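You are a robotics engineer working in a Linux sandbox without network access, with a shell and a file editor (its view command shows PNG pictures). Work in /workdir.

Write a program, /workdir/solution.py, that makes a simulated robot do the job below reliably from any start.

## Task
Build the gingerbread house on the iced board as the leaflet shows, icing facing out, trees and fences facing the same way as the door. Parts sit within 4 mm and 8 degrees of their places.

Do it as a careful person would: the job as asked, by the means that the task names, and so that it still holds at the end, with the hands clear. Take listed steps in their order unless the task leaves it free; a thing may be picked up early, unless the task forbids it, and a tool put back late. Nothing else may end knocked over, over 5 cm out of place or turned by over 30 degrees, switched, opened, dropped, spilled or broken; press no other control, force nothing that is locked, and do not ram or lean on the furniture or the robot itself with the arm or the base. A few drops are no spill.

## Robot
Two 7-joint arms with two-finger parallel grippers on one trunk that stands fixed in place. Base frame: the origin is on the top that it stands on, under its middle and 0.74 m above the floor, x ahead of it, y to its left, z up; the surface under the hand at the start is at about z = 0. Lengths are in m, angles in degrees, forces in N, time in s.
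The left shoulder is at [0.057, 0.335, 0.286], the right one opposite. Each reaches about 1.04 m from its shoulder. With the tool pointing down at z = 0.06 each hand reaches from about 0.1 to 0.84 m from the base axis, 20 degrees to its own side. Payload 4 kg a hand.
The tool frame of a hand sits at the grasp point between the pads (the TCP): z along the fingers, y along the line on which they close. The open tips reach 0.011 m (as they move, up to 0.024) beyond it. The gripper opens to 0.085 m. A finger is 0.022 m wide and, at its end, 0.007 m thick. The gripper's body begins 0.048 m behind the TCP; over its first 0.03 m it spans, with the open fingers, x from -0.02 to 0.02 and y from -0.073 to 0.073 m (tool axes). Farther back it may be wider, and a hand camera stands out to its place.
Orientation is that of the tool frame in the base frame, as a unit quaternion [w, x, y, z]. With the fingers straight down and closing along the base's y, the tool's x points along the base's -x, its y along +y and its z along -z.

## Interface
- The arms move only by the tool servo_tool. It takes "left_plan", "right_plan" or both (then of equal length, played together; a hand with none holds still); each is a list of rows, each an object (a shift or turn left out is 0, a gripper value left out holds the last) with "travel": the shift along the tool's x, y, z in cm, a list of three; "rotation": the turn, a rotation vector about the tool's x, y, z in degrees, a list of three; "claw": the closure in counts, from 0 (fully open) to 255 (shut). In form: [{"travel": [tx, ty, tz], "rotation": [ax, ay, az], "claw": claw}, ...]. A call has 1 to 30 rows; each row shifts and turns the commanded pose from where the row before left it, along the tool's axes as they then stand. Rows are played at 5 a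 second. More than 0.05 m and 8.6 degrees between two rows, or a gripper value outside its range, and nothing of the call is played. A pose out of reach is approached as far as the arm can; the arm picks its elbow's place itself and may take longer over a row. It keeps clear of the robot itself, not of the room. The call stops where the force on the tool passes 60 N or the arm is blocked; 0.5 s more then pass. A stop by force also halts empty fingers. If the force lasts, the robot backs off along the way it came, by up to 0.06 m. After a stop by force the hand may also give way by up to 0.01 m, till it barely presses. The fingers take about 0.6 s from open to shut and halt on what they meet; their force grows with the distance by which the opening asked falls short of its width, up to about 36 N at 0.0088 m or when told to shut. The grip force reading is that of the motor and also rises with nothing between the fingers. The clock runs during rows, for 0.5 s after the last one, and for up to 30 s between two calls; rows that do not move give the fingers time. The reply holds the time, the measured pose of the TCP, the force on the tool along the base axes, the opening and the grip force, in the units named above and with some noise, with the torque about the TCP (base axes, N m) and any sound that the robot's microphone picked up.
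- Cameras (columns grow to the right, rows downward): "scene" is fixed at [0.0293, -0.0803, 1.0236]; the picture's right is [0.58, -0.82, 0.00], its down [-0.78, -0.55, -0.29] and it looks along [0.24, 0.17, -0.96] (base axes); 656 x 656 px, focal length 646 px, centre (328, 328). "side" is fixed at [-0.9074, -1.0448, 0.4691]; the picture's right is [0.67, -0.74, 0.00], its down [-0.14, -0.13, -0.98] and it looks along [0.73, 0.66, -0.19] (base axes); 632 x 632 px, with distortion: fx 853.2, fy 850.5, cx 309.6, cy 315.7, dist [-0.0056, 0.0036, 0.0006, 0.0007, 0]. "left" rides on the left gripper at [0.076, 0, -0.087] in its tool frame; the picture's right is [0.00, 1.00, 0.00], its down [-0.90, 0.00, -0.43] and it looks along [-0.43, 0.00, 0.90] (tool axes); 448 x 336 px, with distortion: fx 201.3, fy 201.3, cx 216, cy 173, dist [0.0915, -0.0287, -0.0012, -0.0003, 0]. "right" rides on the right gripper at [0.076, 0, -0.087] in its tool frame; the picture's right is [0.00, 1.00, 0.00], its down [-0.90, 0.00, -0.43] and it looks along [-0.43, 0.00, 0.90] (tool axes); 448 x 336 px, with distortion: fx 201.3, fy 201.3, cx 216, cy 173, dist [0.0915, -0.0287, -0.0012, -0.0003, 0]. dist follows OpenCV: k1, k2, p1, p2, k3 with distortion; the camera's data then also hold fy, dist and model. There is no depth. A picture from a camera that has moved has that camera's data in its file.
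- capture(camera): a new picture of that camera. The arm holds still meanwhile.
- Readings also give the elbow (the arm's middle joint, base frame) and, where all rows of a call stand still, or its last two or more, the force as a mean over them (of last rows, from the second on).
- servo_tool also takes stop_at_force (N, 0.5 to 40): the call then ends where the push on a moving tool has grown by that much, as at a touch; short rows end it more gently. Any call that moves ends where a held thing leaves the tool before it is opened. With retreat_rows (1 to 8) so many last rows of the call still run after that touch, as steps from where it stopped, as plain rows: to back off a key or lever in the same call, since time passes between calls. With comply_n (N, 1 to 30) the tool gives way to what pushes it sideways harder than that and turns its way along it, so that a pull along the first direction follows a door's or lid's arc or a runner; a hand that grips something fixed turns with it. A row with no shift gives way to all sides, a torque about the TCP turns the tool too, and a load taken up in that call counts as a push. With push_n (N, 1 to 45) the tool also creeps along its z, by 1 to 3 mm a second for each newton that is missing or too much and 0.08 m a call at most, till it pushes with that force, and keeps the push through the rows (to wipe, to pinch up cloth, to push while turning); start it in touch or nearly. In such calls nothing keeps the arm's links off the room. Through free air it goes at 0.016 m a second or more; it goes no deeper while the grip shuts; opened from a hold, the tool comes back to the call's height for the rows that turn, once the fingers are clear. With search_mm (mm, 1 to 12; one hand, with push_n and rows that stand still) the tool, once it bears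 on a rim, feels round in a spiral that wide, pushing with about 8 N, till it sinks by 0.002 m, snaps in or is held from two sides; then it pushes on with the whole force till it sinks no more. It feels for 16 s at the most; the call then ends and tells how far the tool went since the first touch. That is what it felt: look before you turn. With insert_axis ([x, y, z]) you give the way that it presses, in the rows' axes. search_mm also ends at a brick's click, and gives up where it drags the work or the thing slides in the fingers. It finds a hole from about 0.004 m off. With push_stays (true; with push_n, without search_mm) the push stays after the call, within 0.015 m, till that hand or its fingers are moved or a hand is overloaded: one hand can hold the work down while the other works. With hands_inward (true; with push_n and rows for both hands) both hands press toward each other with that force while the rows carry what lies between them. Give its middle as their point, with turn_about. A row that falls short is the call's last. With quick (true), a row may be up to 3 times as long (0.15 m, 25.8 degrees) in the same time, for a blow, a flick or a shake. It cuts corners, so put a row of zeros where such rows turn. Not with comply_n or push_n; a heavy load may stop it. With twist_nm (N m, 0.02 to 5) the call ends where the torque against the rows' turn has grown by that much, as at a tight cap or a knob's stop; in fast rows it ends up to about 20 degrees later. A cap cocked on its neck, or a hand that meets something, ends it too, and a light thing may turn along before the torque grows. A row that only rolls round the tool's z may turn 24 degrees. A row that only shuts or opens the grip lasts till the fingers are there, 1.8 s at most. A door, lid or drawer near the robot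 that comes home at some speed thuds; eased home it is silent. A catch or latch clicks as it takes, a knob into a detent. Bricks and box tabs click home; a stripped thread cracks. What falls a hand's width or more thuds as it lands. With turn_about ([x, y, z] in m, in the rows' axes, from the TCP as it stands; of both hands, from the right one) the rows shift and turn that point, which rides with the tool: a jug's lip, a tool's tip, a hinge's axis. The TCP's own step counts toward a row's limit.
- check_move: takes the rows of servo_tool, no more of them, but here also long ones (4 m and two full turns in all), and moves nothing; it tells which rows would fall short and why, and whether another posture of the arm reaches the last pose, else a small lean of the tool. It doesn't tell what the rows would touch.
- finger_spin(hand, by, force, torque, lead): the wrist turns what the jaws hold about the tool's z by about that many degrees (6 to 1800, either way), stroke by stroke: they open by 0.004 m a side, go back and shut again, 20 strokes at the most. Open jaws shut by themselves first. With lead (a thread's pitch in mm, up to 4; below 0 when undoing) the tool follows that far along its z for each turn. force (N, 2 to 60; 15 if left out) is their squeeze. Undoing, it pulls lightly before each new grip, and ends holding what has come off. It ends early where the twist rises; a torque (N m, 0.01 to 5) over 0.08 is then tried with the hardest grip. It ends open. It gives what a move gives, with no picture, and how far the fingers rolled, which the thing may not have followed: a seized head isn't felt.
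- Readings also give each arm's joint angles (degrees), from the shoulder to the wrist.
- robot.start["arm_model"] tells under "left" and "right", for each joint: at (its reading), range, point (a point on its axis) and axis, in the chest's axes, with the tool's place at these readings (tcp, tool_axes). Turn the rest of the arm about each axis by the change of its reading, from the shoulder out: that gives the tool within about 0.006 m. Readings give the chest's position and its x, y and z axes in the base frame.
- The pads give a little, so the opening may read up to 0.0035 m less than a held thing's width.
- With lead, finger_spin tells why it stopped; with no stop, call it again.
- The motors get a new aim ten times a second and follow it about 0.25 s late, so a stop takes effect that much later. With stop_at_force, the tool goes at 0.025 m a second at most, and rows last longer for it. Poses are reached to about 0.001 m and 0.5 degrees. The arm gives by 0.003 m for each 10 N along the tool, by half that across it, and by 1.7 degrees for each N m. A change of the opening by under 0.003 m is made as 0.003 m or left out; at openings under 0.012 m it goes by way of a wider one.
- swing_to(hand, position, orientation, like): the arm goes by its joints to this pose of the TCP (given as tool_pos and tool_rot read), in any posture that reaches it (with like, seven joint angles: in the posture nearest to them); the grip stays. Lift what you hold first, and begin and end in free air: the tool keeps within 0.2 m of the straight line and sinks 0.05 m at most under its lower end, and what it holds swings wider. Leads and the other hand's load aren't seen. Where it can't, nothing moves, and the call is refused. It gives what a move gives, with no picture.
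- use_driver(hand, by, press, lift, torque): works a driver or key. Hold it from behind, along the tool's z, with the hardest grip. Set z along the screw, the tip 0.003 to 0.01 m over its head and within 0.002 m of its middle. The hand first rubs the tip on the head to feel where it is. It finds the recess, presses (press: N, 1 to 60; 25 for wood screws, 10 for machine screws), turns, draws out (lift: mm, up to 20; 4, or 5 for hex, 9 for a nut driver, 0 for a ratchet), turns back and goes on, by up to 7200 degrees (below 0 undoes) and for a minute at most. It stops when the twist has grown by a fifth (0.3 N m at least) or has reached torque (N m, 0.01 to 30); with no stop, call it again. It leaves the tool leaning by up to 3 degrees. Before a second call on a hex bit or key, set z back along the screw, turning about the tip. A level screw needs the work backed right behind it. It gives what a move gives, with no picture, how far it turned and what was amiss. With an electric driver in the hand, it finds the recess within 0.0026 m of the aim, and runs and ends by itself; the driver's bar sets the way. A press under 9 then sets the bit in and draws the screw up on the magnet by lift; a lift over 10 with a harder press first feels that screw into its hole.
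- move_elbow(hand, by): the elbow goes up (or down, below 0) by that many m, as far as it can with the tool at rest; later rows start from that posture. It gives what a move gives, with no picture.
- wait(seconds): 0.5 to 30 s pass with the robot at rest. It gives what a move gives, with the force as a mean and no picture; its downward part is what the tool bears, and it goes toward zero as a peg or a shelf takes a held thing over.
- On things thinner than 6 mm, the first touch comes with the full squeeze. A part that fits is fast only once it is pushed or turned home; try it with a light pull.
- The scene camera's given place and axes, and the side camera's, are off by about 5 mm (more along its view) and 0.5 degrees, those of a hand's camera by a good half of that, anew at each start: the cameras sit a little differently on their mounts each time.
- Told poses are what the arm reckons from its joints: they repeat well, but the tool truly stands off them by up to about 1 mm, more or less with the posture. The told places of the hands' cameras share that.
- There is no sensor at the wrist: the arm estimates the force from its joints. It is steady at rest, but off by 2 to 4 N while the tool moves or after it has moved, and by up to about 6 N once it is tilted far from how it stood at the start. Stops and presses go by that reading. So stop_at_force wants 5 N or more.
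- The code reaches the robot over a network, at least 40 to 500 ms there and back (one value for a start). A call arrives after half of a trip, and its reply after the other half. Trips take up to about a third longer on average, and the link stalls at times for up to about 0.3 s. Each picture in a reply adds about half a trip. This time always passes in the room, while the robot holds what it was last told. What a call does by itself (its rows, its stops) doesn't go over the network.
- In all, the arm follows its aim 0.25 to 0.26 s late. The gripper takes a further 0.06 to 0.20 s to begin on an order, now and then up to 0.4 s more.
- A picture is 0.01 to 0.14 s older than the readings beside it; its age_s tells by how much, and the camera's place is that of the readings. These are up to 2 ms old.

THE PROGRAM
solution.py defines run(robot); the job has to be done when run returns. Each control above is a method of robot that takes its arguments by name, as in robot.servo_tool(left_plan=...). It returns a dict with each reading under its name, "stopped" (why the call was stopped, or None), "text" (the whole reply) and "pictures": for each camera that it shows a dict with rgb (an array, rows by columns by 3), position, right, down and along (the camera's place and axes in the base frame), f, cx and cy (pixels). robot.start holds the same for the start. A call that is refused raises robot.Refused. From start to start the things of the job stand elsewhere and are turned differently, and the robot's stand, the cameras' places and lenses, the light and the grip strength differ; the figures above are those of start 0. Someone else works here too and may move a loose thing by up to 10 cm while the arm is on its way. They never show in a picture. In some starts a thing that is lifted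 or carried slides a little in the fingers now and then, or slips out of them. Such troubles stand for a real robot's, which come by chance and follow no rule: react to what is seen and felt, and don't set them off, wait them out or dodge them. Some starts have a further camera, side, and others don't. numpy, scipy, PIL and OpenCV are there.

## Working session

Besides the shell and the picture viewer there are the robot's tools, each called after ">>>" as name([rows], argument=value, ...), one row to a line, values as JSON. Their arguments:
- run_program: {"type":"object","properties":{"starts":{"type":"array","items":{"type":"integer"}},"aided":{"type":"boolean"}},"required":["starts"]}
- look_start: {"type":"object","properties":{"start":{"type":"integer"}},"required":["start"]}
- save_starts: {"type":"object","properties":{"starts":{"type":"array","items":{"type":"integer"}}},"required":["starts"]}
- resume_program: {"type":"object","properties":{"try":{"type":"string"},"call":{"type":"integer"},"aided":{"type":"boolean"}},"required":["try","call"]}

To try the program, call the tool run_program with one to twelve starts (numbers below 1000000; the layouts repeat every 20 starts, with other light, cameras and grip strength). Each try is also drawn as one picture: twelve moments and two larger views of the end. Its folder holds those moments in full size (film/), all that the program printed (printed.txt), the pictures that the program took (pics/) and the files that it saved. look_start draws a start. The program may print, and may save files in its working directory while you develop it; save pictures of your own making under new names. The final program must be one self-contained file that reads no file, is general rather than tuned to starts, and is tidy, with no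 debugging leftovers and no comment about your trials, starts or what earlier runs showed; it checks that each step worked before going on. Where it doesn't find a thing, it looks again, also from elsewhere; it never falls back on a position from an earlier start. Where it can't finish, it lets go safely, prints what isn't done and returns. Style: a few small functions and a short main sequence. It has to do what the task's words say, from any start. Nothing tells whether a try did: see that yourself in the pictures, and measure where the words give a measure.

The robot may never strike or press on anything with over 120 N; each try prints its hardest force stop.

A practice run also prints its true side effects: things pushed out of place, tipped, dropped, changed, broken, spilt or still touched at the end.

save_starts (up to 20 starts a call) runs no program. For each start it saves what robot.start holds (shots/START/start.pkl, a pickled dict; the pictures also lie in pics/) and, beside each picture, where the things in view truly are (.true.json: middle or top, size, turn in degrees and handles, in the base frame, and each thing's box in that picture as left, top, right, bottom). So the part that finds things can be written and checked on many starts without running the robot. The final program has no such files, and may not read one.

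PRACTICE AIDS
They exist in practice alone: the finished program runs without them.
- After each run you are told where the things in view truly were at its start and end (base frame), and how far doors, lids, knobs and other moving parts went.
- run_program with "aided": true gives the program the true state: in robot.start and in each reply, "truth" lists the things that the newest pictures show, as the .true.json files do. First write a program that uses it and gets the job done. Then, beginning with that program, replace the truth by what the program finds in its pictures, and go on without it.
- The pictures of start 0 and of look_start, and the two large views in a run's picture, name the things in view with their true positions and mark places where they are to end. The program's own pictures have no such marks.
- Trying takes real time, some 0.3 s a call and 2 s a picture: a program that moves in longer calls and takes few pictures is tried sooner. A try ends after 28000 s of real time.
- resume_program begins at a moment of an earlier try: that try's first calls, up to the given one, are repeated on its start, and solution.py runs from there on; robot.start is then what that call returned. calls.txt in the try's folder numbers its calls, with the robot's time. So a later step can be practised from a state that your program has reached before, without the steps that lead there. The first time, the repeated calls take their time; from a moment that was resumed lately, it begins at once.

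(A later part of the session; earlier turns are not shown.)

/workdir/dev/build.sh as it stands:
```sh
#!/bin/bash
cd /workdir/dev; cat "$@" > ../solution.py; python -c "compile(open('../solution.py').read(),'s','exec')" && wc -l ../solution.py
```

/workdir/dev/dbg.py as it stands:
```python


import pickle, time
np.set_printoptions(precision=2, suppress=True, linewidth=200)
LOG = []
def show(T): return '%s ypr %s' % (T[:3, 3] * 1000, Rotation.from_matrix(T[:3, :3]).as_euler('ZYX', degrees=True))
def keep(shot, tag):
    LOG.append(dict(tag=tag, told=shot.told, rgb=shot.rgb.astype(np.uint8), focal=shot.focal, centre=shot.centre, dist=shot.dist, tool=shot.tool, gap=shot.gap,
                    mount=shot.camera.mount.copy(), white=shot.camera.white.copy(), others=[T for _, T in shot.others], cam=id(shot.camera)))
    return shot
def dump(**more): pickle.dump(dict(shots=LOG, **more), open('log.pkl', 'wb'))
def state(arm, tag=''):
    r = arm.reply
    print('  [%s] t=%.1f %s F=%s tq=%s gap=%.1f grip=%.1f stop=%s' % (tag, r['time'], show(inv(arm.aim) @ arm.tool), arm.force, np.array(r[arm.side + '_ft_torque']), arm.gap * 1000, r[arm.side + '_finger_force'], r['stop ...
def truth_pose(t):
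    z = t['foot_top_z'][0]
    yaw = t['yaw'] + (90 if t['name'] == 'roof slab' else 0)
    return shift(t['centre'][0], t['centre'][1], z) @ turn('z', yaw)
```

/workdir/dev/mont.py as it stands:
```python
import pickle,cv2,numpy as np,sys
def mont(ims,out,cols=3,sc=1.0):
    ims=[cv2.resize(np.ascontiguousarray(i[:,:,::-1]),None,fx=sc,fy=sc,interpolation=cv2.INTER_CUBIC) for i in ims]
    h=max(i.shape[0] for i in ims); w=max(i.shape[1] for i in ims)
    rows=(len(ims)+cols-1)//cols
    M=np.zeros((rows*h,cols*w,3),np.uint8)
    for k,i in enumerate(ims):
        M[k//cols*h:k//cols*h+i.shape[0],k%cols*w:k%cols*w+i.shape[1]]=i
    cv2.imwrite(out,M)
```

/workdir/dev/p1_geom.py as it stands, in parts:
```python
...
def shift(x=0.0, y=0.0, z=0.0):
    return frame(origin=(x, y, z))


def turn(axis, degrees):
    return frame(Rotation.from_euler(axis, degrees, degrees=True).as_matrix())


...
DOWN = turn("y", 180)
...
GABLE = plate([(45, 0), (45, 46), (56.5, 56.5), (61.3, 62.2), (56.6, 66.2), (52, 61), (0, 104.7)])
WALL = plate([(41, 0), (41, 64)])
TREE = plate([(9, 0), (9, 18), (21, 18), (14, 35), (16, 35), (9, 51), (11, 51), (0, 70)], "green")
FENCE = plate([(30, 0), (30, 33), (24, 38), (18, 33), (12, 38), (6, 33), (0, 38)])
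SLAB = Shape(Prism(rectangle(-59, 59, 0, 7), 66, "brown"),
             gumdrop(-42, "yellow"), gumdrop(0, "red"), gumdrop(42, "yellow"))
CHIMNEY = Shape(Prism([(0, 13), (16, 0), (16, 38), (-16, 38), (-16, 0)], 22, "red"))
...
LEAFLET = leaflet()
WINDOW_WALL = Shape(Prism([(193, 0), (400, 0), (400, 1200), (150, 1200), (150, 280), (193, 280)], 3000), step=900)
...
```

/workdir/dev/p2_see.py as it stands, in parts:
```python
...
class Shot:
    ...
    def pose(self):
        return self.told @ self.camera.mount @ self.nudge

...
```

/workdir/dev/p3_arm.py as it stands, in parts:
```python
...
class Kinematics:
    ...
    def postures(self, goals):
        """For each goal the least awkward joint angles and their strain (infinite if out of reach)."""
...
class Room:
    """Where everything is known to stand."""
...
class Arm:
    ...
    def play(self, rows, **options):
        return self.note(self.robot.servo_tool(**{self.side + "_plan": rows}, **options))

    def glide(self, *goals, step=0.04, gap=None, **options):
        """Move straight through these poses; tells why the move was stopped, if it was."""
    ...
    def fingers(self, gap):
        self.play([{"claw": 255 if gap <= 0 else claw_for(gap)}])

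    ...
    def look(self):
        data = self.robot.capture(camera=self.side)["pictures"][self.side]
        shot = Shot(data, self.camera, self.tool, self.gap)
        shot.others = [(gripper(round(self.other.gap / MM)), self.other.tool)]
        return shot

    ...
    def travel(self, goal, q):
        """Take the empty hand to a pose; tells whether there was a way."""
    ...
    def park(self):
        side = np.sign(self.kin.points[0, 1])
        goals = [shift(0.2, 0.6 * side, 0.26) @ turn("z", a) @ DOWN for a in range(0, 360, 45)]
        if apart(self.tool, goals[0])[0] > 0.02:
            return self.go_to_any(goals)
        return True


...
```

```bash
cd /workdir/runs/006_start0; grep -v "^chest\|^left joints" printed.txt | cut -c1-260 | grep -v "down [3-6][0-9]" | head -150
```

```text
dict_keys(['iced board', 'door gable', 'window gable', 'gingerbread wall', 'biscuit tree', 'biscuit fence', 'red lollipop', 'roof slab', 'biscuit chimney', 'gingerbread leaflet', 'biscuit rack'])
True True [-67.1   3.   -4.6 112.7   0.4  64.4 107.1] [-59.1   2.6   3.9 113.1  -0.1  64.2 107.9]
board [335.76   2.16  18.95] ypr [-92.14   0.02   0.06] 0.5983935742971888
right 0 True [ 45.4  28.3  -4.6 101.1  -2.7  54.3 132.2] cpu 4.6 13.7
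right 60 True [ 27.6  24.9 -32.9 120.1  30.4  32.9 138.1] cpu 1.9 16.2
right 100 True [ -5.5  43.3 -36.7 111.4 -18.7  37.3 111.6] cpu 2.5 19.6
right -40 True [ 51.3  29.   -1.2 104.    0.2  47.3  87.6] cpu 2.2 22.9
left 0 True [ 44.9  27.9  -4.8 101.6  -2.4  54.3 132.2] cpu 4.0 34.5
left -60 True [ 26.9  24.8 -33.4 120.5  30.8  32.8 138.1] cpu 1.8 37.0
left -100 True [ -5.4  42.8 -35.6 111.9 -19.9  37.6 113.2] cpu 2.5 40.4
left 40 True [ 50.2  28.5  -2.3 104.8   1.   46.7  87. ] cpu 2.4 43.7
board [346.58   8.43  18.06] ypr [-92.65  -0.04   0.01] [1.75 1.7  4.17] ypr [ 0.07  0.11 -0.12] [ 1.03 -0.03  1.15] ypr [-0.17 -0.12  0.14] [1.   1.   0.99] [1.01 1.   0.95]
    [0.2 0.1 0. ] ypr [-0.01  0.   -0.  ] 1.0
    [ 0.28 -0.09 -0.  ] ypr [-0.  0. -0.] 1.0
    [-0.14  0.39  0.  ] ypr [-0. -0.  0.] 0.9908256880733946
    [ 0.18  0.11 -0.  ] ypr [-0.02 -0.    0.  ] 1.0
    [ 0.   -0.13 -0.  ] ypr [-0.01  0.   -0.  ] 1.0
    [-0.03 -0.38  0.  ] ypr [-0.02 -0.   -0.  ] 1.0
    [-0.23 -0.25  0.  ] ypr [ 0.02 -0.   -0.  ] 0.992822966507177
    [-0.18  0.39 -0.  ] ypr [-0.02  0.   -0.  ] 1.0
window gable0 [458.32 389.33   5.95] ypr [-86.51  -0.13   0.18] 0.9449152542372882
[[ -8.87  28.54  -0.11 111.81  -0.15  39.48 -84.6 ]
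 [ -8.88  28.52  -0.11 111.84  -0.15  39.47  95.4 ]] [0.01 0.01] [[  41.61   37.1     0.28   94.27   -0.25   48.58   51.42]
 [  41.6    37.12    0.28   94.24   -0.25   48.6  -128.56]] [0. 0.]
travel True
  [above] t=86.6 [-0.33 -0.12 -0.15] ypr [ 0.09  0.12 -0.15] F=[ 1.  -0.6 -2.1] tq=[0.08 0.11 0.03] gap=27.6 grip=0.0 stop=None
  [around] t=87.5 [-0.24 -0.02 -0.05] ypr [0.09 0.13 0.02] F=[-0.2 -1.6 -0.6] tq=[ 0.33 -0.12  0.06] gap=27.6 grip=0.0 stop=None
  [shut] t=88.7 [-0.33 -0.12  0.05] ypr [ 0.09  0.12 -0.15] F=[-0.1 -1.5 -0.4] tq=[ 0.31 -0.07  0.05] gap=6.0 grip=34.1 stop=None
  [wait] t=89.8 [-0.33 -0.12 -0.05] ypr [ 0.09  0.12 -0.15] F=[-0.1 -1.5 -0.4] tq=[ 0.32 -0.07  0.08] gap=6.0 grip=34.2 stop=None
  [lift] t=91.3 [-0.03 -0.2  -0.45] ypr [ 0.09  0.2  -0.23] F=[ 1.3  1.3 -0.6] tq=[-0.29  0.17  0.03] gap=6.0 grip=34.5 stop=None
  [up] t=92.6 [ 0.18 -0.29 -0.45] ypr [ 0.09  0.2  -0.23] F=[ 0.2  1.  -1.5] tq=[-0.12 -0.02 -0.01] gap=6.0 grip=34.0 stop=None
extra 0 -121.76504402925059
extra 1 -441.2560311600131
extra -1 42.395063945792444
  [over] t=99.4 [-0.11 -0.21 -0.52] ypr [-0.22 -0.28  0.06] F=[ 1.7 -1.2 -1. ] tq=[0.2  0.37 0.06] gap=6.0 grip=34.5 stop=None
[ 15.9  35.  -43.8  82.7  24.8  72.2  30.3]
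  [hover] t=100.6 [ 0.08 -0.42 -0.52] ypr [0.11 0.04 0.23] F=[ 2.2  1.  -2.3] tq=[-0.16  0.31 -0.03] gap=6.0 grip=34.4 stop=None
other True [-21.7  35.2 -40.7 117.8 -24.3  28.8 -80.8]
  [down 10] t=110.5 [-0.31 -0.3  -0.42] ypr [0.11 0.04 0.07] F=[ 2.   0.9 -1.9] tq=[-0.12  0.3   0.04] gap=6.0 grip=34.2 stop=None
  [down 6] t=111.2 [-0.31 -0.2  -0.32] ypr [0.11 0.04 0.07] F=[ 1.8  0.6 -1. ] tq=[-0.12  0.19  0.18] gap=6.0 grip=34.6 stop=None
  [down 2] t=112.0 [-0.22 -0.41 -0.52] ypr [0.11 0.04 0.07] F=[1.7 0.4 0.1] tq=[-0.14  0.28  0.13] gap=6.0 grip=34.1 stop=None
  [down -2] t=112.7 [ 0.6  -0.05 -0.82] ypr [0.11 0.04 0.07] F=[ 1.8  1.2 -0.6] tq=[-0.17  0.29  0.1 ] gap=6.0 grip=34.1 stop=None
depth [ 0.6  -0.04  1.18] ypr [0.11 0.04 0.07] t_elbow: [0.279, -0.4239, 0.6321]
  [open] t=113.9 [ 0.29 -0.33 -0.72] ypr [0.11 0.04 0.07] F=[ 1.8  1.3 -0.4] tq=[-0.17  0.27  0.09] gap=28.0 grip=0.1 stop=None
[{'name': 'window gable', 'centre': [-8.45, 1.9, -60.687], 'size': [0.123, 0.007, 0.105], 'yaw': -86.0, 'tilt': 0, 'foot_top_z': [-60.74, -60.635]}]
door gable0 [465.05 250.     6.32] ypr [-83.15   0.2   -0.78] 0.5427350427350427
[[  10.96   30.11    0.01  108.55   -0.09   42.13 -107.73]
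 [  10.96   30.09    0.01  108.59   -0.09   42.12   72.26]] [0. 0.] [[  49.08   30.61    0.02  107.61   -0.04   41.74 -136.39]
 [  49.1    30.59    0.02  107.63   -0.04   41.73   43.6 ]] [0. 0.]
travel True
  [above] t=127.6 [ 0.6  -0.15  0.31] ypr [-0.05 -0.07 -0.06] F=[ 3.6  0.4 -1.9] tq=[-0.15  0.46  0.14] gap=28.0 grip=0.0 stop=None
  [around] t=128.5 [0.16 0.11 0.81] ypr [-0.12 -0.15  0.03] F=[ 1.9  1.1 -0.6] tq=[-0.07  0.23  0.08] gap=28.0 grip=0.1 stop=None
  [shut] t=129.8 [-0.1  -0.23  0.01] ypr [-0.12 -0.07 -0.06] F=[ 1.5  0.3 -0.9] tq=[-0.08  0.13  0.09] gap=6.0 grip=34.4 stop=None
  [wait] t=130.8 [-0.1  -0.23  0.01] ypr [-0.05 -0.07 -0.06] F=[ 1.5  0.3 -0.9] tq=[-0.09  0.15  0.08] gap=6.0 grip=34.0 stop=None
  [lift] t=132.3 [ 0.33 -0.49 -0.09] ypr [-0.12 -0.07 -0.06] F=[ 0.9  0.6 -2.1] tq=[-0.12  0.17  0.08] gap=6.0 grip=33.9 stop=None
  [up] t=133.5 [-0.34 -0.77 -0.08] ypr [-0.05 -0.07 -0.06] F=[ 0.6 -0.8 -1.8] tq=[0.1  0.18 0.15] gap=6.0 grip=33.6 stop=None
extra 0 34.89794277376592
  [over] t=136.3 [-0.56 -0.15  0.56] ypr [-0.05 -0.12  0.01] F=[ 2.9 -1.1 -2.8] tq=[0.19 0.31 0.16] gap=6.0 grip=34.2 stop=None
[  42.7   20.3   -8.7   97.     3.2   62.8 -139.7]
  [hover] t=137.4 [-0.59 -0.65  0.26] ypr [-0.05 -0.28  0.  ] F=[ 0.  -0.2 -0.7] tq=[ 0.05 -0.05  0.03] gap=6.0 grip=33.9 stop=None
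other True [ -6.8  20.1 -36.8 127.1 -22.1  26.8 -98.3]
  [down 10] t=141.5 [-0.   -1.08  0.16] ypr [-0.05 -0.28  0.  ] F=[ 0.6 -0.9  0.3] tq=[ 0.15 -0.01  0.23] gap=6.0 grip=34.2 stop=None
  [down 6] t=142.3 [-0.77 -0.34 -0.04] ypr [-0.05 -0.12  0.01] F=[-0.2 -1.1 -0.3] tq=[ 0.31 -0.06  0.09] gap=6.0 grip=34.1 stop=None
  [down 2] t=143.0 [-0.48 -0.56 -0.34] ypr [-0.05 -0.12  0.01] F=[-0.3 -0.7 -0.9] tq=[ 0.16 -0.1   0.04] gap=6.0 grip=33.8 stop=None
  [down -2] t=143.8 [-0.78 -0.44  0.06] ypr [-0.05 -0.28  0.  ] F=[-0.9 -0.3 -1.5] tq=[ 0.02 -0.09  0.  ] gap=6.0 grip=34.1 stop=None
depth [-0.77 -0.44  2.06] ypr [-0.05 -0.28  0.  ] t_elbow: [0.1991, -0.3529, 0.682]
  [open] t=144.8 [-0.78 -0.44  0.06] ypr [-0.05 -0.28  0.  ] F=[-0.9 -0.2 -1.4] tq=[ 0.02 -0.09 -0.01] gap=28.0 grip=0.1 stop=None
[{'name': 'door gable', 'centre': [-8.45, 0.9, -60.687], 'size': [0.123, 0.007, 0.105], 'yaw': -84.0, 'tilt': 0, 'foot_top_z': [-60.74, -60.635]}]
gingerbread wall0 [399.93 387.59   6.01] ypr [-86.31  -0.24   0.96] 0.12631578947368421
[[-20.9   29.23 -14.24 124.92  14.93  26.43 -98.6 ]
 [-20.9   29.22 -14.24 124.95  14.93  26.41  81.41]] [0.37 0.37] [[ 40.89  35.3    0.01 108.49  -0.05  36.16 -38.19]
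 [ 40.87  35.3    0.01 108.51  -0.05  36.15 141.83]] [0.   0.01]
travel True
  [above] t=185.9 [-0.06 -0.23  0.2 ] ypr [-0.03  0.13  0.07] F=[ 1.7 -1.  -0.4] tq=[ 0.1   0.18 -0.03] gap=28.0 grip=0.1 stop=None
  [around] t=186.8 [-0.15 -0.34  0.6 ] ypr [-0.12  0.14  0.23] F=[ 0.3 -0.6  1. ] tq=[ 0.11 -0.03  0.01] gap=28.0 grip=0.0 stop=None
  [shut] t=188.1 [-0.15 -0.34  0.4 ] ypr [-0.12  0.13  0.07] F=[ 0.6 -0.4  0.8] tq=[ 0.09 -0.04  0.06] gap=0.0 grip=28.9 stop=None
  [wait] t=189.1 [-0.15 -0.34  0.4 ] ypr [-0.12  0.13  0.07] F=[ 0.7 -0.4  0.8] tq=[ 0.07 -0.02  0.04] gap=0.0 grip=29.2 stop=None
  [lift] t=190.7 [ 0.05 -0.41 -0.31] ypr [-0.12  0.13 -0.1 ] F=[ 2.  -0.9 -0.2] tq=[ 0.06  0.23 -0.04] gap=0.0 grip=29.2 stop=None
  [up] t=191.8 [ 0.12 -0.   -0.6 ] ypr [-0.12  0.13 -0.1 ] F=[ 1.7 -0.5 -0.7] tq=[ 0.09  0.26 -0.09] gap=0.0 grip=28.8 stop=None
extra 0 28.852957455418704
  [over] t=196.6 [-0.25  0.02  0.04] ypr [ 0.1  -0.13  0.04] F=[-1.  -0.2 -1.4] tq=[ 0.05 -0.24  0.06] gap=0.0 grip=28.8 stop=None
[ 10.8  30.4 -44.8  98.8  24.   60.9 -60.8]
  [hover] t=197.5 [-0.32  0.62  0.34] ypr [ 0.1  -0.01 -0.07] F=[1.8 0.6 0.5] tq=[-0.05  0.25  0.04] gap=0.0 grip=28.9 stop=None
other True [   0.4   25.8  -33.8  117.2  -14.4   28.9 -108.1]
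  [down 29] t=209.5 [0.06 0.2  0.34] ypr [ 0.1  -0.01 -0.07] F=[-0.9  0.3 -2.5] tq=[-0.06 -0.12  0.03] gap=0.0 grip=28.6 stop=None
  [down 25] t=210.2 [-0.08 -0.59  0.34] ypr [ 0.1  -0.01 -0.07] F=[-0.4 -0.2 -2. ] tq=[ 0.01 -0.14  0.18] gap=0.0 grip=29.2 stop=None
  [down 21] t=211.0 [-0.07 -0.29  0.04] ypr [ 0.1  -0.01 -0.07] F=[-0.4  0.6 -1.8] tq=[-0.11 -0.12  0.08] gap=0.0 grip=28.7 stop=None
  [down 17] t=211.7 [-0.43  0.53  0.34] ypr [ 0.22 -0.01 -0.07] F=[-0.1 -0.2 -1.6] tq=[-0.01 -0.06  0.05] gap=0.0 grip=29.4 stop=None
  [down 13] t=212.5 [-0.56 -0.07  0.24] ypr [ 0.22 -0.01 -0.07] F=[-0.5 -0.6 -1.8] tq=[ 0.11 -0.1  -0.06] gap=0.0 grip=29.5 stop=None
  [down 9] t=213.2 [-0.46 -0.17 -0.26] ypr [ 0.22 -0.01 -0.07] F=[ 0.6 -1.1 -1.6] tq=[0.26 0.17 0.09] gap=0.0 grip=29.1 stop=None
  [down 5] t=213.9 [-0.04  0.21  0.14] ypr [ 0.1  -0.01 -0.07] F=[ 0.8 -1.6 -1. ] tq=[0.31 0.01 0.11] gap=0.0 grip=29.1 stop=None
  [down 1] t=214.7 [-0.65  0.04  0.54] ypr [ 0.1  -0.01 -0.07] F=[ 0.7 -1.  -1.2] tq=[0.09 0.16 0.1 ] gap=0.0 grip=29.1 stop=None
depth [-0.65  0.04 -0.46] ypr [ 0.1  -0.01 -0.07] t_elbow: [0.2399, -0.3361, 0.666]
  [open] t=215.7 [-0.45  0.13  0.14] ypr [ 0.22 -0.01 -0.07] F=[ 0.5 -0.9 -1. ] tq=[0.03 0.05 0.11] gap=28.0 grip=0.1 stop=None
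[{'name': 'gingerbread wall', 'centre': [-8.455, 2.9, -60.708], 'size': [0.082, 0.007, 0.064], 'yaw': -85.0, 'tilt': 9, 'foot_top_z': [-60.741, -60.676]}, {'name': 'gingerbread wall', 'centre': [0.407, 0.245, 0.038], 'size': [0.082, 0.007, 0.064], 'yaw': -85.0
gingerbread wall1 [406.43 244.5    6.47] ypr [-85.62  -0.16   0.07] 0.7391304347826086
[[  13.37   29.4    -0.22  122.17   -0.03   28.31 -107.92]
 [  13.37   29.39   -0.22  122.2    -0.03   28.29   72.08]] [0.24 0.24] [[ 48.72  40.24   0.2   97.14  -0.21  42.57 134.23]
 [ 48.74  40.25   0.2   97.12  -0.21  42.58 -45.78]] [0. 0.]
travel True
  [above] t=246.1 [-0.12 -0.26  0.47] ypr [ 0.17 -0.   -0.24] F=[ 0.6  1.  -1.7] tq=[-0.24  0.04  0.09] gap=28.0 grip=0.1 stop=None
  [around] t=247.0 [0.34 0.27 0.27] ypr [ 0.17 -0.   -0.24] F=[ 1.  -0.1 -1.2] tq=[0.03 0.1  0.01] gap=28.0 grip=0.0 stop=None
  [shut] t=248.2 [-0.19 -0.67 -0.13] ypr [ 0.17  0.08 -0.16] F=[ 1.2  0.1 -1.1] tq=[-0.03  0.11  0.07] gap=7.1 grip=35.9 stop=None
  [wait] t=249.3 [-0.19 -0.67 -0.13] ypr [ 0.17  0.08 -0.16] F=[ 1.1  0.1 -1.2] tq=[0.01 0.11 0.08] gap=6.9 grip=35.1 stop=None
  [lift] t=250.8 [-0.33 -0.08 -0.53] ypr [ 0.17  0.08 -0.16] F=[ 2.  -0.8 -3.1] tq=[0.19 0.17 0.01] gap=6.9 grip=35.1 stop=None
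  [up] t=252.1 [-0.2  -0.57 -0.43] ypr [ 0.17  0.08 -0.16] F=[ 0.9  0.9 -1.1] tq=[-0.16  0.09  0.12] gap=6.9 grip=35.7 stop=None
extra 0 32.37413977700466
  [over] t=256.8 [-0.54 -0.38 -0.3 ] ypr [ 0.1  -0.02  0.27] F=[ 1.  -0.1 -1.7] tq=[0.05 0.09 0.02] gap=6.9 grip=35.9 stop=None
[ 55.4  29.8  10.4  89.   -5.7  61.9 -41. ]
  [hover] t=257.7 [-0.14 -0.3  -0.  ] ypr [ 0.1   0.11 -0.07] F=[ 0.7  0.1 -2.6] tq=[-0.07  0.12  0.06] gap=6.9 grip=35.3 stop=None
other True [-14.8  23.  -35.5 122.3 -19.1  32.7 -91.8]
  [down 29] t=268.9 [-0.04 -0.3   0.2 ] ypr [ 0.1   0.11 -0.07] F=[-0.3  0.5  0.6] tq=[-0.06 -0.03  0.1 ] gap=6.9 grip=36.0 stop=None
  [down 25] t=269.7 [-0.23 -0.29 -0.4 ] ypr [0.1  0.1  0.04] F=[0.4 0.7 0. ] tq=[-0.11 -0.03  0.15] gap=6.9 grip=35.6 stop=None
  [down 21] t=270.4 [-0.24 -0.29 -0.  ] ypr [ 0.1  -0.01  0.04] F=[-0.1  1.3 -0.2] tq=[-0.24 -0.04  0.04] gap=6.9 grip=35.4 stop=None
  [down 17] t=271.1 [-0.24 -0.39 -0.9 ] ypr [ 0.1   0.11 -0.07] F=[-0.1  0.3 -0.4] tq=[-0.2   0.06  0.08] gap=6.9 grip=35.5 stop=None
  [down 13] t=271.9 [-0.02 -0.   -0.7 ] ypr [ 0.1   0.11 -0.07] F=[ 0.5  0.6 -1.3] tq=[-0.06  0.1   0.03] gap=6.9 grip=35.5 stop=None
  [down 9] t=272.6 [-0.04 -0.5  -0.  ] ypr [0.1  0.1  0.04] F=[ 1.5  0.3 -1.4] tq=[0.03 0.16 0.16] gap=6.9 grip=35.3 stop=None
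  [down 5] t=273.4 [-0.15 -0.7  -0.4 ] ypr [0.1  0.1  0.04] F=[ 1.4  0.2 -1.2] tq=[0.14 0.12 0.13] gap=6.9 grip=35.8 stop=None
  [down 1] t=274.1 [ 0.06 -0.51 -0.5 ] ypr [0.1  0.1  0.04] F=[ 0.9  0.2 -1.6] tq=[0.02 0.02 0.05] gap=6.9 grip=35.5 stop=None
depth [ 0.06 -0.51 -1.5 ] ypr [0.1  0.1  0.04] ht_elbow: [0.2141, -0.378, 0.675]
  [open] t=275.3 [ 0.16 -0.51 -0.5 ] ypr [0.1  0.1  0.04] F=[ 0.9  0.1 -1.3] tq=[-0.02  0.01  0.06] gap=28.0 grip=0.1 stop=None
[{'name': 'gingerbread wall', 'centre': [-8.455, 2.9, -60.708], 'size': [0.082, 0.007, 0.064], 'yaw': -85.0, 'tilt': 9, 'foot_top_z': [-60.741, -60.676]}, {'name': 'gingerbread wall', 'centre': [0.379, -0.034, 0.038], 'size': [0.082, 0.007, 0.064], 'yaw': -3.0
LIKE [ -53.9    2.5    9.6  113.3   -0.6   64.1 -116.5] [ -63.    3.   -0.  113.    0.   64. -117.]
```

View /workdir/runs/006_start0/film.png

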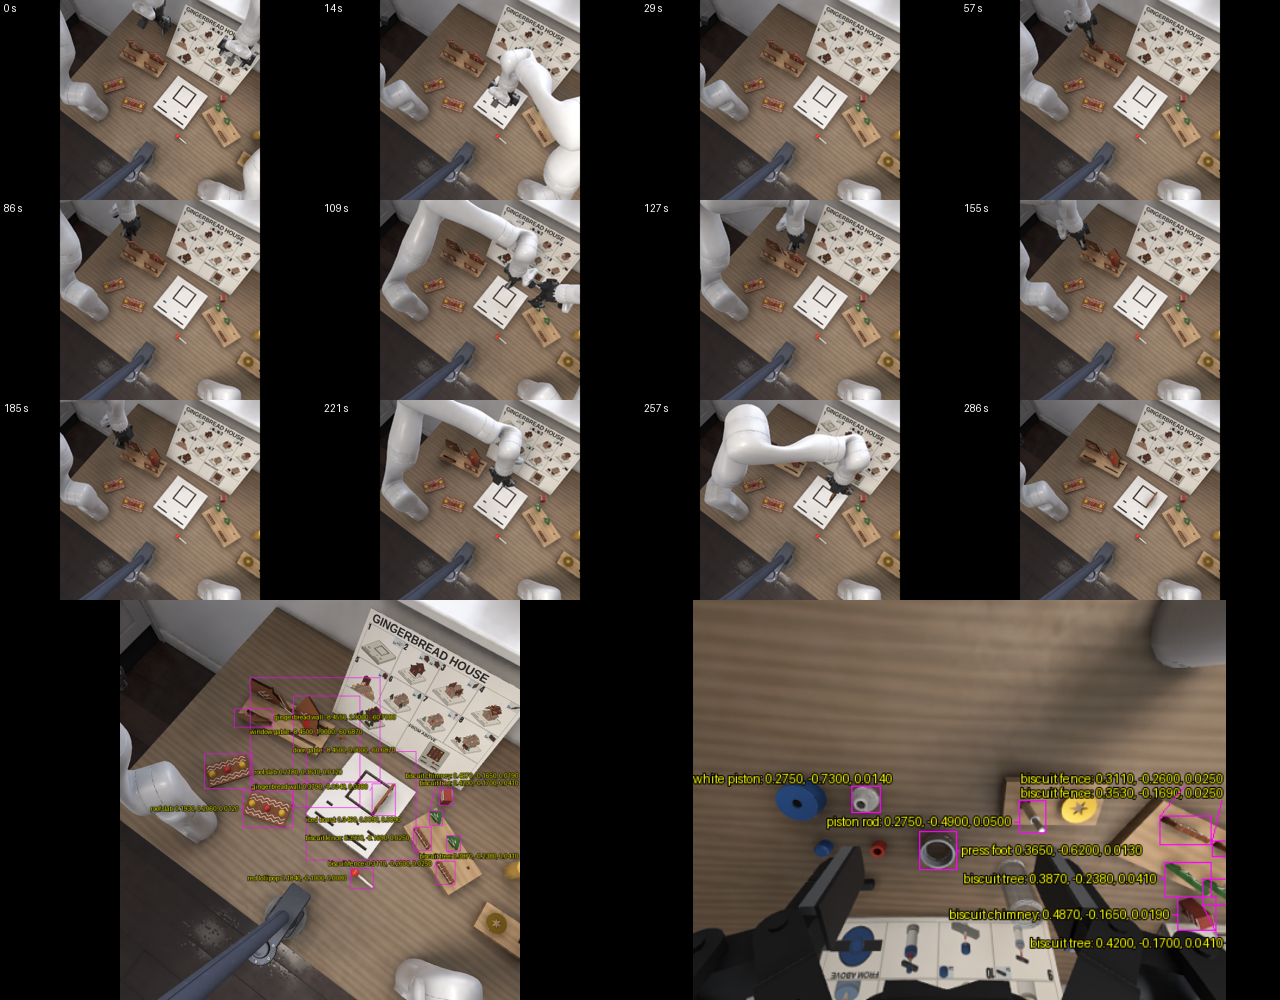

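```bash
cd /workdir/runs/006_start0; sed -n 1,70p calls.txt | cut -c1-200; cd ../../dev; python - <<'E'
import pickle
from mont import mont
L=pickle.load(open('../runs/006_start0/log.pkl','rb'))['shots']
print([(i,s['tag']) for i,s in enumerate(L)])
mont([s['rgb'] for s in L[9:21]],'../v/a.png',4,1)
mont([s['rgb'] for s in L[27:45]],'../v/b.png',5,0.85)
E
```

```text
1 3.5 s swing_to
2 7.6 s swing_to
3 7.6 s capture
4 13.7 s swing_to
5 13.7 s capture
6 16.2 s swing_to
7 16.2 s capture
8 19.6 s swing_to
9 19.6 s capture
10 22.9 s swing_to
11 23.0 s capture
12 28.8 s swing_to
13 34.5 s swing_to
14 34.5 s capture
15 37.0 s swing_to
16 37.0 s capture
17 40.4 s swing_to
18 40.4 s capture
19 43.7 s swing_to
20 43.7 s capture
21 45.1 s servo_tool
22 56.7 s swing_to
23 57.4 s servo_tool
24 57.5 s capture
25 71.6 s swing_to
26 71.7 s capture
27 73.1 s servo_tool
28 74.0 s servo_tool
29 85.8 s swing_to
30 86.6 s servo_tool
31 87.5 s servo_tool
32 87.6 s capture
33 88.7 s servo_tool
34 89.8 s wait
35 91.3 s servo_tool
36 92.6 s servo_tool
37 92.7 s capture
38 99.4 s servo_tool
39 100.6 s servo_tool
40 100.6 s capture
41 108.9 s swing_to
42 109.6 s servo_tool
43 109.7 s capture
44 110.5 s servo_tool
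45 111.2 s servo_tool
46 112.0 s servo_tool
47 112.7 s servo_tool
48 112.7 s capture
49 113.9 s servo_tool
50 115.2 s servo_tool
51 115.2 s capture
52 115.3 s capture
53 118.2 s swing_to
54 118.2 s capture
55 118.3 s capture
56 119.2 s servo_tool
57 126.8 s swing_to
58 127.6 s servo_tool
59 128.5 s servo_tool
60 128.6 s capture
61 129.8 s servo_tool
62 130.8 s wait
63 132.3 s servo_tool
64 133.5 s servo_tool
65 133.5 s capture
66 136.3 s servo_tool
67 137.4 s servo_tool
68 137.5 s capture
69 140.7 s swing_to
70 140.7 s capture
[(0, 'scene'), (1, 'board'), (2, 'board'), (3, 'board'), (4, 'board'), (5, 'board'), (6, 'board'), (7, 'board'), (8, 'board'), (9, 'window gable0'), (10, 'window gable0'), (11, 'window gable0 around'), (12, 'window gable0 up'), (13, 'window gable0 hover'), (14, 'window gable0 hover other'), (15, 'window gable0 in'), (16, 'window gable0 left'), (17, 'window gable0 left other'), (18, 'door gable0'), (19, 'door gable0'), (20, 'door gable0 around'), (21, 'door gable0 up'), (22, 'door gable0 hover'), (23, 'door gable0 hover other'), (24, 'door gable0 in'), (25, 'door gable0 left'), (26, 'door gable0 left other'), (27, 'gingerbread wall0'), (28, 'gingerbread wall0'), (29, 'gingerbread wall0 around'), (30, 'gingerbread wall0 up'), (31, 'gingerbread wall0 hover'), (32, 'gingerbread wall0 hover other'), (33, 'gingerbread wall0 in'), (34, 'gingerbread wall0 left'), (35, 'gingerbread wall0 left other'), (36, 'gingerbread wall1'), (37, 'gingerbread wall1'), (38, 'gingerbread wall1 around'), (39, 'gingerbread wall1 up'), (40, 'gingerbread wall1 hover'), (41, 'gingerbread wall1 hover other'), (42, 'gingerbread wall1 in'), (43, 'gingerbread wall1 left'), (44, 'gingerbread wall1 left other')]
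```

View /workdir/v/a.png

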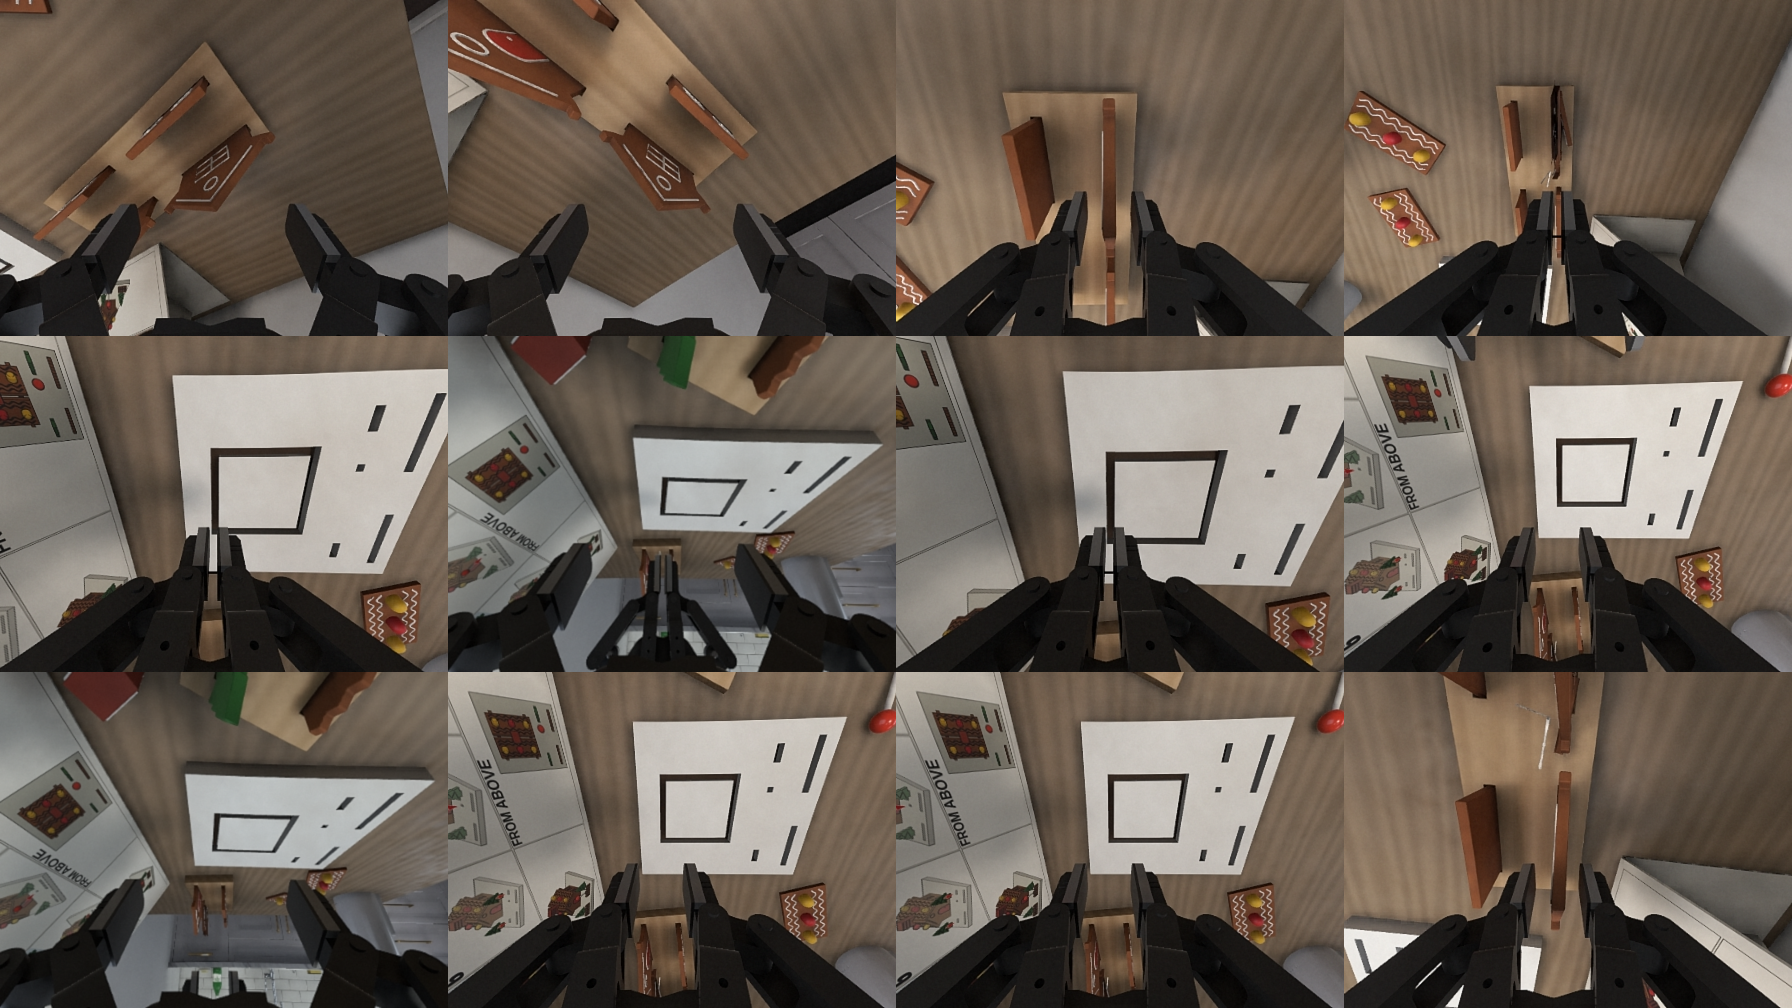

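```bash
cd /workdir/dev; python - <<'E'
import pickle
from mont import mont
L=pickle.load(open('../runs/006_start0/log.pkl','rb'))['shots']
mont([L[i]['rgb'] for i in (29,38,39,41,42,44)],'../v/b.png',3,1.2)
E
```

```text
(no output)
```

View /workdir/v/b.png

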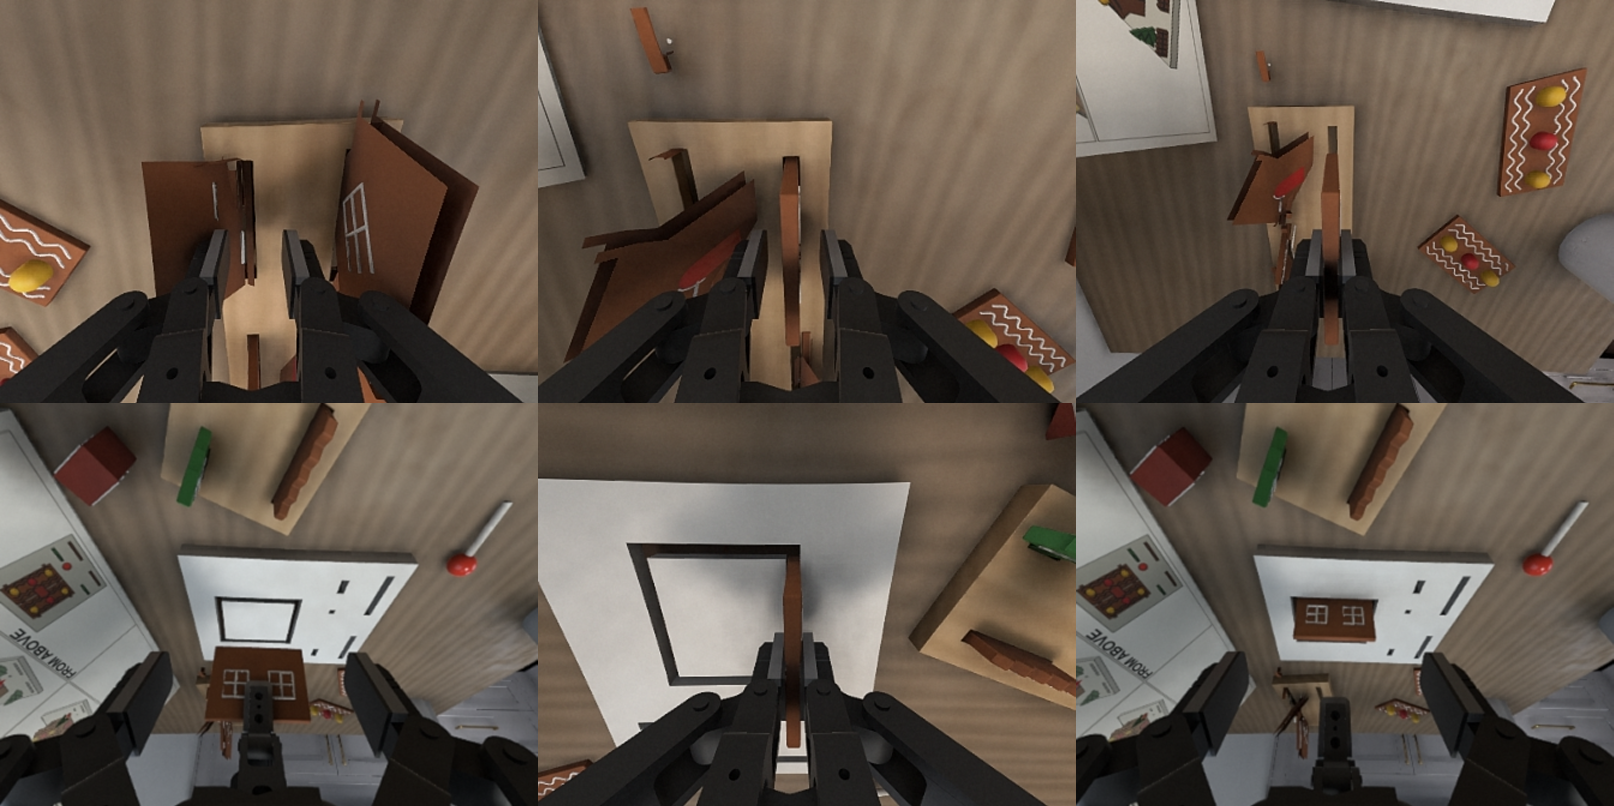

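```bash
cd /workdir/dev; cat >> dbg.py <<'E'
def aided_room(robot):
    room = Room()
    L, R = Arm(robot, "left", room), Arm(robot, "right", room)
    L.other, R.other = R, L
    things = {}
    for t in robot.start["truth"]:
        things.setdefault(t["name"], []).append(t)
    lf = things["gingerbread leaflet"][0]
    leaf = shift(*lf["centre"][:2]) @ turn("z", lf["yaw"] + 90) @ shift(x=-0.0965)
    room.bodies["leaflet"], room.bodies["window"] = (LEAFLET, leaf), (WINDOW_WALL, leaf)
    for n, s in (("door gable", GABLE), ("window gable", GABLE), ("gingerbread wall", WALL), ("biscuit tree", TREE), ("biscuit fence", FENCE), ("roof slab", SLAB), ("biscuit chimney", CHIMNEY)):
        for k, t in enumerate(things[n]):
            room.bodies[n + str(k)] = (s, truth_pose(t))
    return room, L, R, things
def sound(arm):
    return [l for l in arm.reply["text"].splitlines() if not l.startswith(("left", "right", "chest", "time"))]
E
cat > e5.py <<'E'


def run(robot):
    room, L, R, things = aided_room(robot)
    L.park(); R.park()
    for arm, name, g, gap, claws in ((L, "window gable0", shift(z=0.098), 0.025, range(233, 256, 1)),
                                     (R, "biscuit fence1", shift(z=0.04), 0.025, range(233, 256, 2)),
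                                     (L, "roof slab1", shift(z=0.019), 0.085, range(56, 100, 2)),
                                     (R, "biscuit chimney0", shift(z=0.036), 0.04, range(188, 225, 2)),):
        T = room.pose(name)
        goals = np.array([T @ g @ turn("z", a) @ DOWN for a in (0, 180)])
        q, s = arm.kin.postures(goals)
        k = s.argmin()
        arm.fingers(gap)
        print(name, arm.travel(shift(z=0.05) @ goals[k], q[k]))
        arm.glide(goals[k]); state(arm, 'around')
        for c in claws:
            arm.play([{"claw": c}, {}, {}])
            r = arm.reply
            print(c, 'asked %.2f gap %.1f grip %.1f' % (85 * (1 - c / 255), arm.gap * 1000, r[arm.side + '_finger_force']), arm.force, sound(arm))
            arm.fingers(gap)
            if len(sound(arm)) > 0: print(sound(arm))
        arm.glide(shift(z=0.09) @ goals[k])
        arm.look()
        arm.park()
    print(arm.reply["text"])
E
./build.sh p1_geom.py p2_see.py p3_arm.py dbg.py e5.py
```

```text
803 ../solution.py
```

>>> run_program(starts=[0], aided=true)

```text
start 0: the program ran to its end; ended at 259 s after 182 calls; force stops 0; side effects: gin rear broken; gin fence1 broken; gin chimney broken; picture: runs/007_start0/film.png
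truly, at the start (base frame, m): iced board middle [0.346, 0.009, 0.009], turned -93.0 degrees; door gable middle [0.467, 0.25, 0.059], turned -86.0 degrees; window gable middle [0.458, 0.39, 0.059], turned -86.0 degrees; gingerbread wall middle [0.399, 0.386, 0.038], turned -86.0 degrees; biscuit tree middle [0.42, -0.17, 0.041], turned -115.0 degrees; biscuit fence middle [0.353, -0.169, 0.025], turned -115.0 degrees; gingerbread wall middle [0.407, 0.246, 0.038], turned -86.0 degrees; biscuit tree middle [0.387, -0.238, 0.041], turned -115.0 degrees; biscuit fence middle [0.311, -0.26, 0.025], turned -115.0 degrees; red lollipop middle [0.184, -0.1, 0.008], turned 176.0 degrees; roof slab middle [0.218, 0.361, 0.012], turned -126.0 degrees; roof slab middle [0.193, 0.206, 0.012], turned -164.0 degrees; biscuit chimney middle [0.487, -0.165, 0.019], turned -147.0 degrees; gingerbread leaflet middle [0.629, 0.02, 0.133], turned -90.0 degrees; biscuit rack middle [0.433, 0.318, 0.009], turned -86.0 degrees; biscuit rack middle [0.359, -0.227, 0.009], turned -115.0 degrees
truly, at the end (base frame, m): iced board middle [0.346, 0.009, 0.009], turned -93.0 degrees; door gable middle [0.467, 0.25, 0.059], turned -86.0 degrees; window gable middle [-8.45, 1.9, -60.687], turned -86.0 degrees; gingerbread wall middle [0.399, 0.386, 0.038], turned -86.0 degrees; biscuit tree middle [0.42, -0.17, 0.041], turned -115.0 degrees; biscuit fence middle [0.353, -0.169, 0.025], turned -115.0 degrees; gingerbread wall middle [0.407, 0.246, 0.038], turned -86.0 degrees; biscuit tree middle [0.387, -0.238, 0.041], turned -115.0 degrees; biscuit fence middle [-8.45, 7.9, -60.721], turned -115.0 degrees; red lollipop middle [0.184, -0.1, 0.008], turned 176.0 degrees; roof slab middle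 [0.218, 0.361, 0.012], turned -126.0 degrees; roof slab middle [0.193, 0.206, 0.012], turned -164.0 degrees; biscuit chimney middle [-8.45, 10.9, -60.721], turned -147.0 degrees; piston rod middle [0.275, -0.49, 0.05], turned -90.0 degrees; white piston middle [0.275, -0.73, 0.014], turned -90.0 degrees; press foot middle [0.365, -0.62, 0.013], turned -90.0 degrees
 -0.5 -0.9] []
78 asked 59.00 gap 59.2 grip 0.0 [-0.1 -0.5 -0.9] []
80 asked 58.33 gap 58.4 grip 0.1 [-0.2 -0.5 -0.8] []
82 asked 57.67 gap 58.4 grip 0.1 [-0.2 -0.5 -0.9] []
84 asked 57.00 gap 57.3 grip 0.0 [-0.2 -0.5 -0.9] []
86 asked 56.33 gap 56.4 grip 0.0 [-0.2 -0.5 -0.8] []
88 asked 55.67 gap 56.4 grip 0.0 [-0.2 -0.3 -0.7] []
90 asked 55.00 gap 55.2 grip 0.1 [-0.3 -0.3 -0.8] []
92 asked 54.33 gap 54.5 grip 0.0 [-0.3 -0.3 -0.8] []
94 asked 53.67 gap 53.2 grip 0.0 [-0.3 -0.3 -0.8] []
96 asked 53.00 gap 53.2 grip 0.1 [-0.2 -0.4 -0.8] []
98 asked 52.33 gap 52.4 grip 0.0 [-0.3 -0.3 -0.7] []
biscuit chimney0 True
  [around] t=204.6 [-0.16  0.25  0.  ] ypr [ 0.01 -0.17 -0.19] F=[0.1 0.1 0.9] tq=[ 0.09 -0.06  0.02] gap=40.0 grip=0.1 stop=None
188 asked 22.33 gap 22.0 grip 0.2 [0.1 0.1 0.9] []
190 asked 21.67 gap 22.0 grip 0.0 [0.1 0.1 0.8] []
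192 asked 21.00 gap 22.0 grip 3.3 [0.2 0.1 0.9] []
194 asked 20.33 gap 22.0 grip 4.0 [0.2 0.1 0.9] []
196 asked 19.67 gap 22.0 grip 6.5 [0.1 0.  0.9] []
198 asked 19.00 gap 22.0 grip 9.9 [-0.2  0.8 -0.1] []
200 asked 18.33 gap 22.0 grip 10.8 [ 0.2  0.9 -0.3] []
202 asked 17.67 gap 22.0 grip 14.0 [ 0.1  1.  -0.3] []
204 asked 17.00 gap 22.0 grip 17.7 [ 0.1  0.9 -0.1] []
206 asked 16.33 gap 22.0 grip 17.9 [ 0.   1.  -0.3] []
208 asked 15.67 gap 22.0 grip 21.3 [ 0.2  0.9 -0.3] []
210 asked 15.00 gap 20.9 grip 20.3 [ 0.1  0.9 -0.3] ['heard: crash']
212 asked 14.33 gap 14.8 grip 0.1 [ 0.1  0.9 -0.3] []
214 asked 13.67 gap 13.6 grip 0.1 [ 0.7  0.8 -1. ] []
216 asked 13.00 gap 12.7 grip 0.1 [ 0.7  0.8 -1. ] []
218 asked 12.33 gap 12.7 grip 0.2 [ 0.7  0.7 -1. ] []
220 asked 11.67 gap 11.6 grip 0.0 [ 0.8  0.7 -1.1] []
222 asked 11.00 gap 10.8 grip 0.1 [ 0.5  0.1 -1.4] []
224 asked 10.33 gap 10.8 grip 0.1 [ 0.6  0.2 -1.4] []
time: 259.4
left_tool_pos: [0.1999, 0.6004, 0.26]
left_tool_rot: [0.0, 0.383, 0.924, 0.0]
left_wrist_force: [0.2, 0.8, -1.6]
left_ft_torque: [-0.11, -0.06, 0.01]
left_finger_gap: 0.0853
left_finger_force: 0.1
left_joint angles: [-66.5, 3.0, -3.8, 112.8, 0.3, 64.3, -72.3]
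left_elbow: [0.0641, 0.352, 0.706]
right_tool_pos: [0.1998, -0.5998, 0.2599]
right_tool_rot: [-0.001, 1.0, 0.001, 0.002]
right_wrist_force: [0.4, 0.8, -0.2]
right_ft_torque: [-0.22, -0.02, 0.0]
right_finger_gap: 0.0396
right_finger_force: 0.1
right_joint angles: [-56.5, 2.7, 6.9, 113.1, -0.6, 64.2, 63.7]
right_elbow: [0.0671, -0.3501, 0.706]
chest position: [-0.0, 0.0001, 0.2858]
chest axes: [[1.0, 0.0, 0.0], [0.0, 1.0, 0.0], [0.0, 0.0, 1.0]]
```

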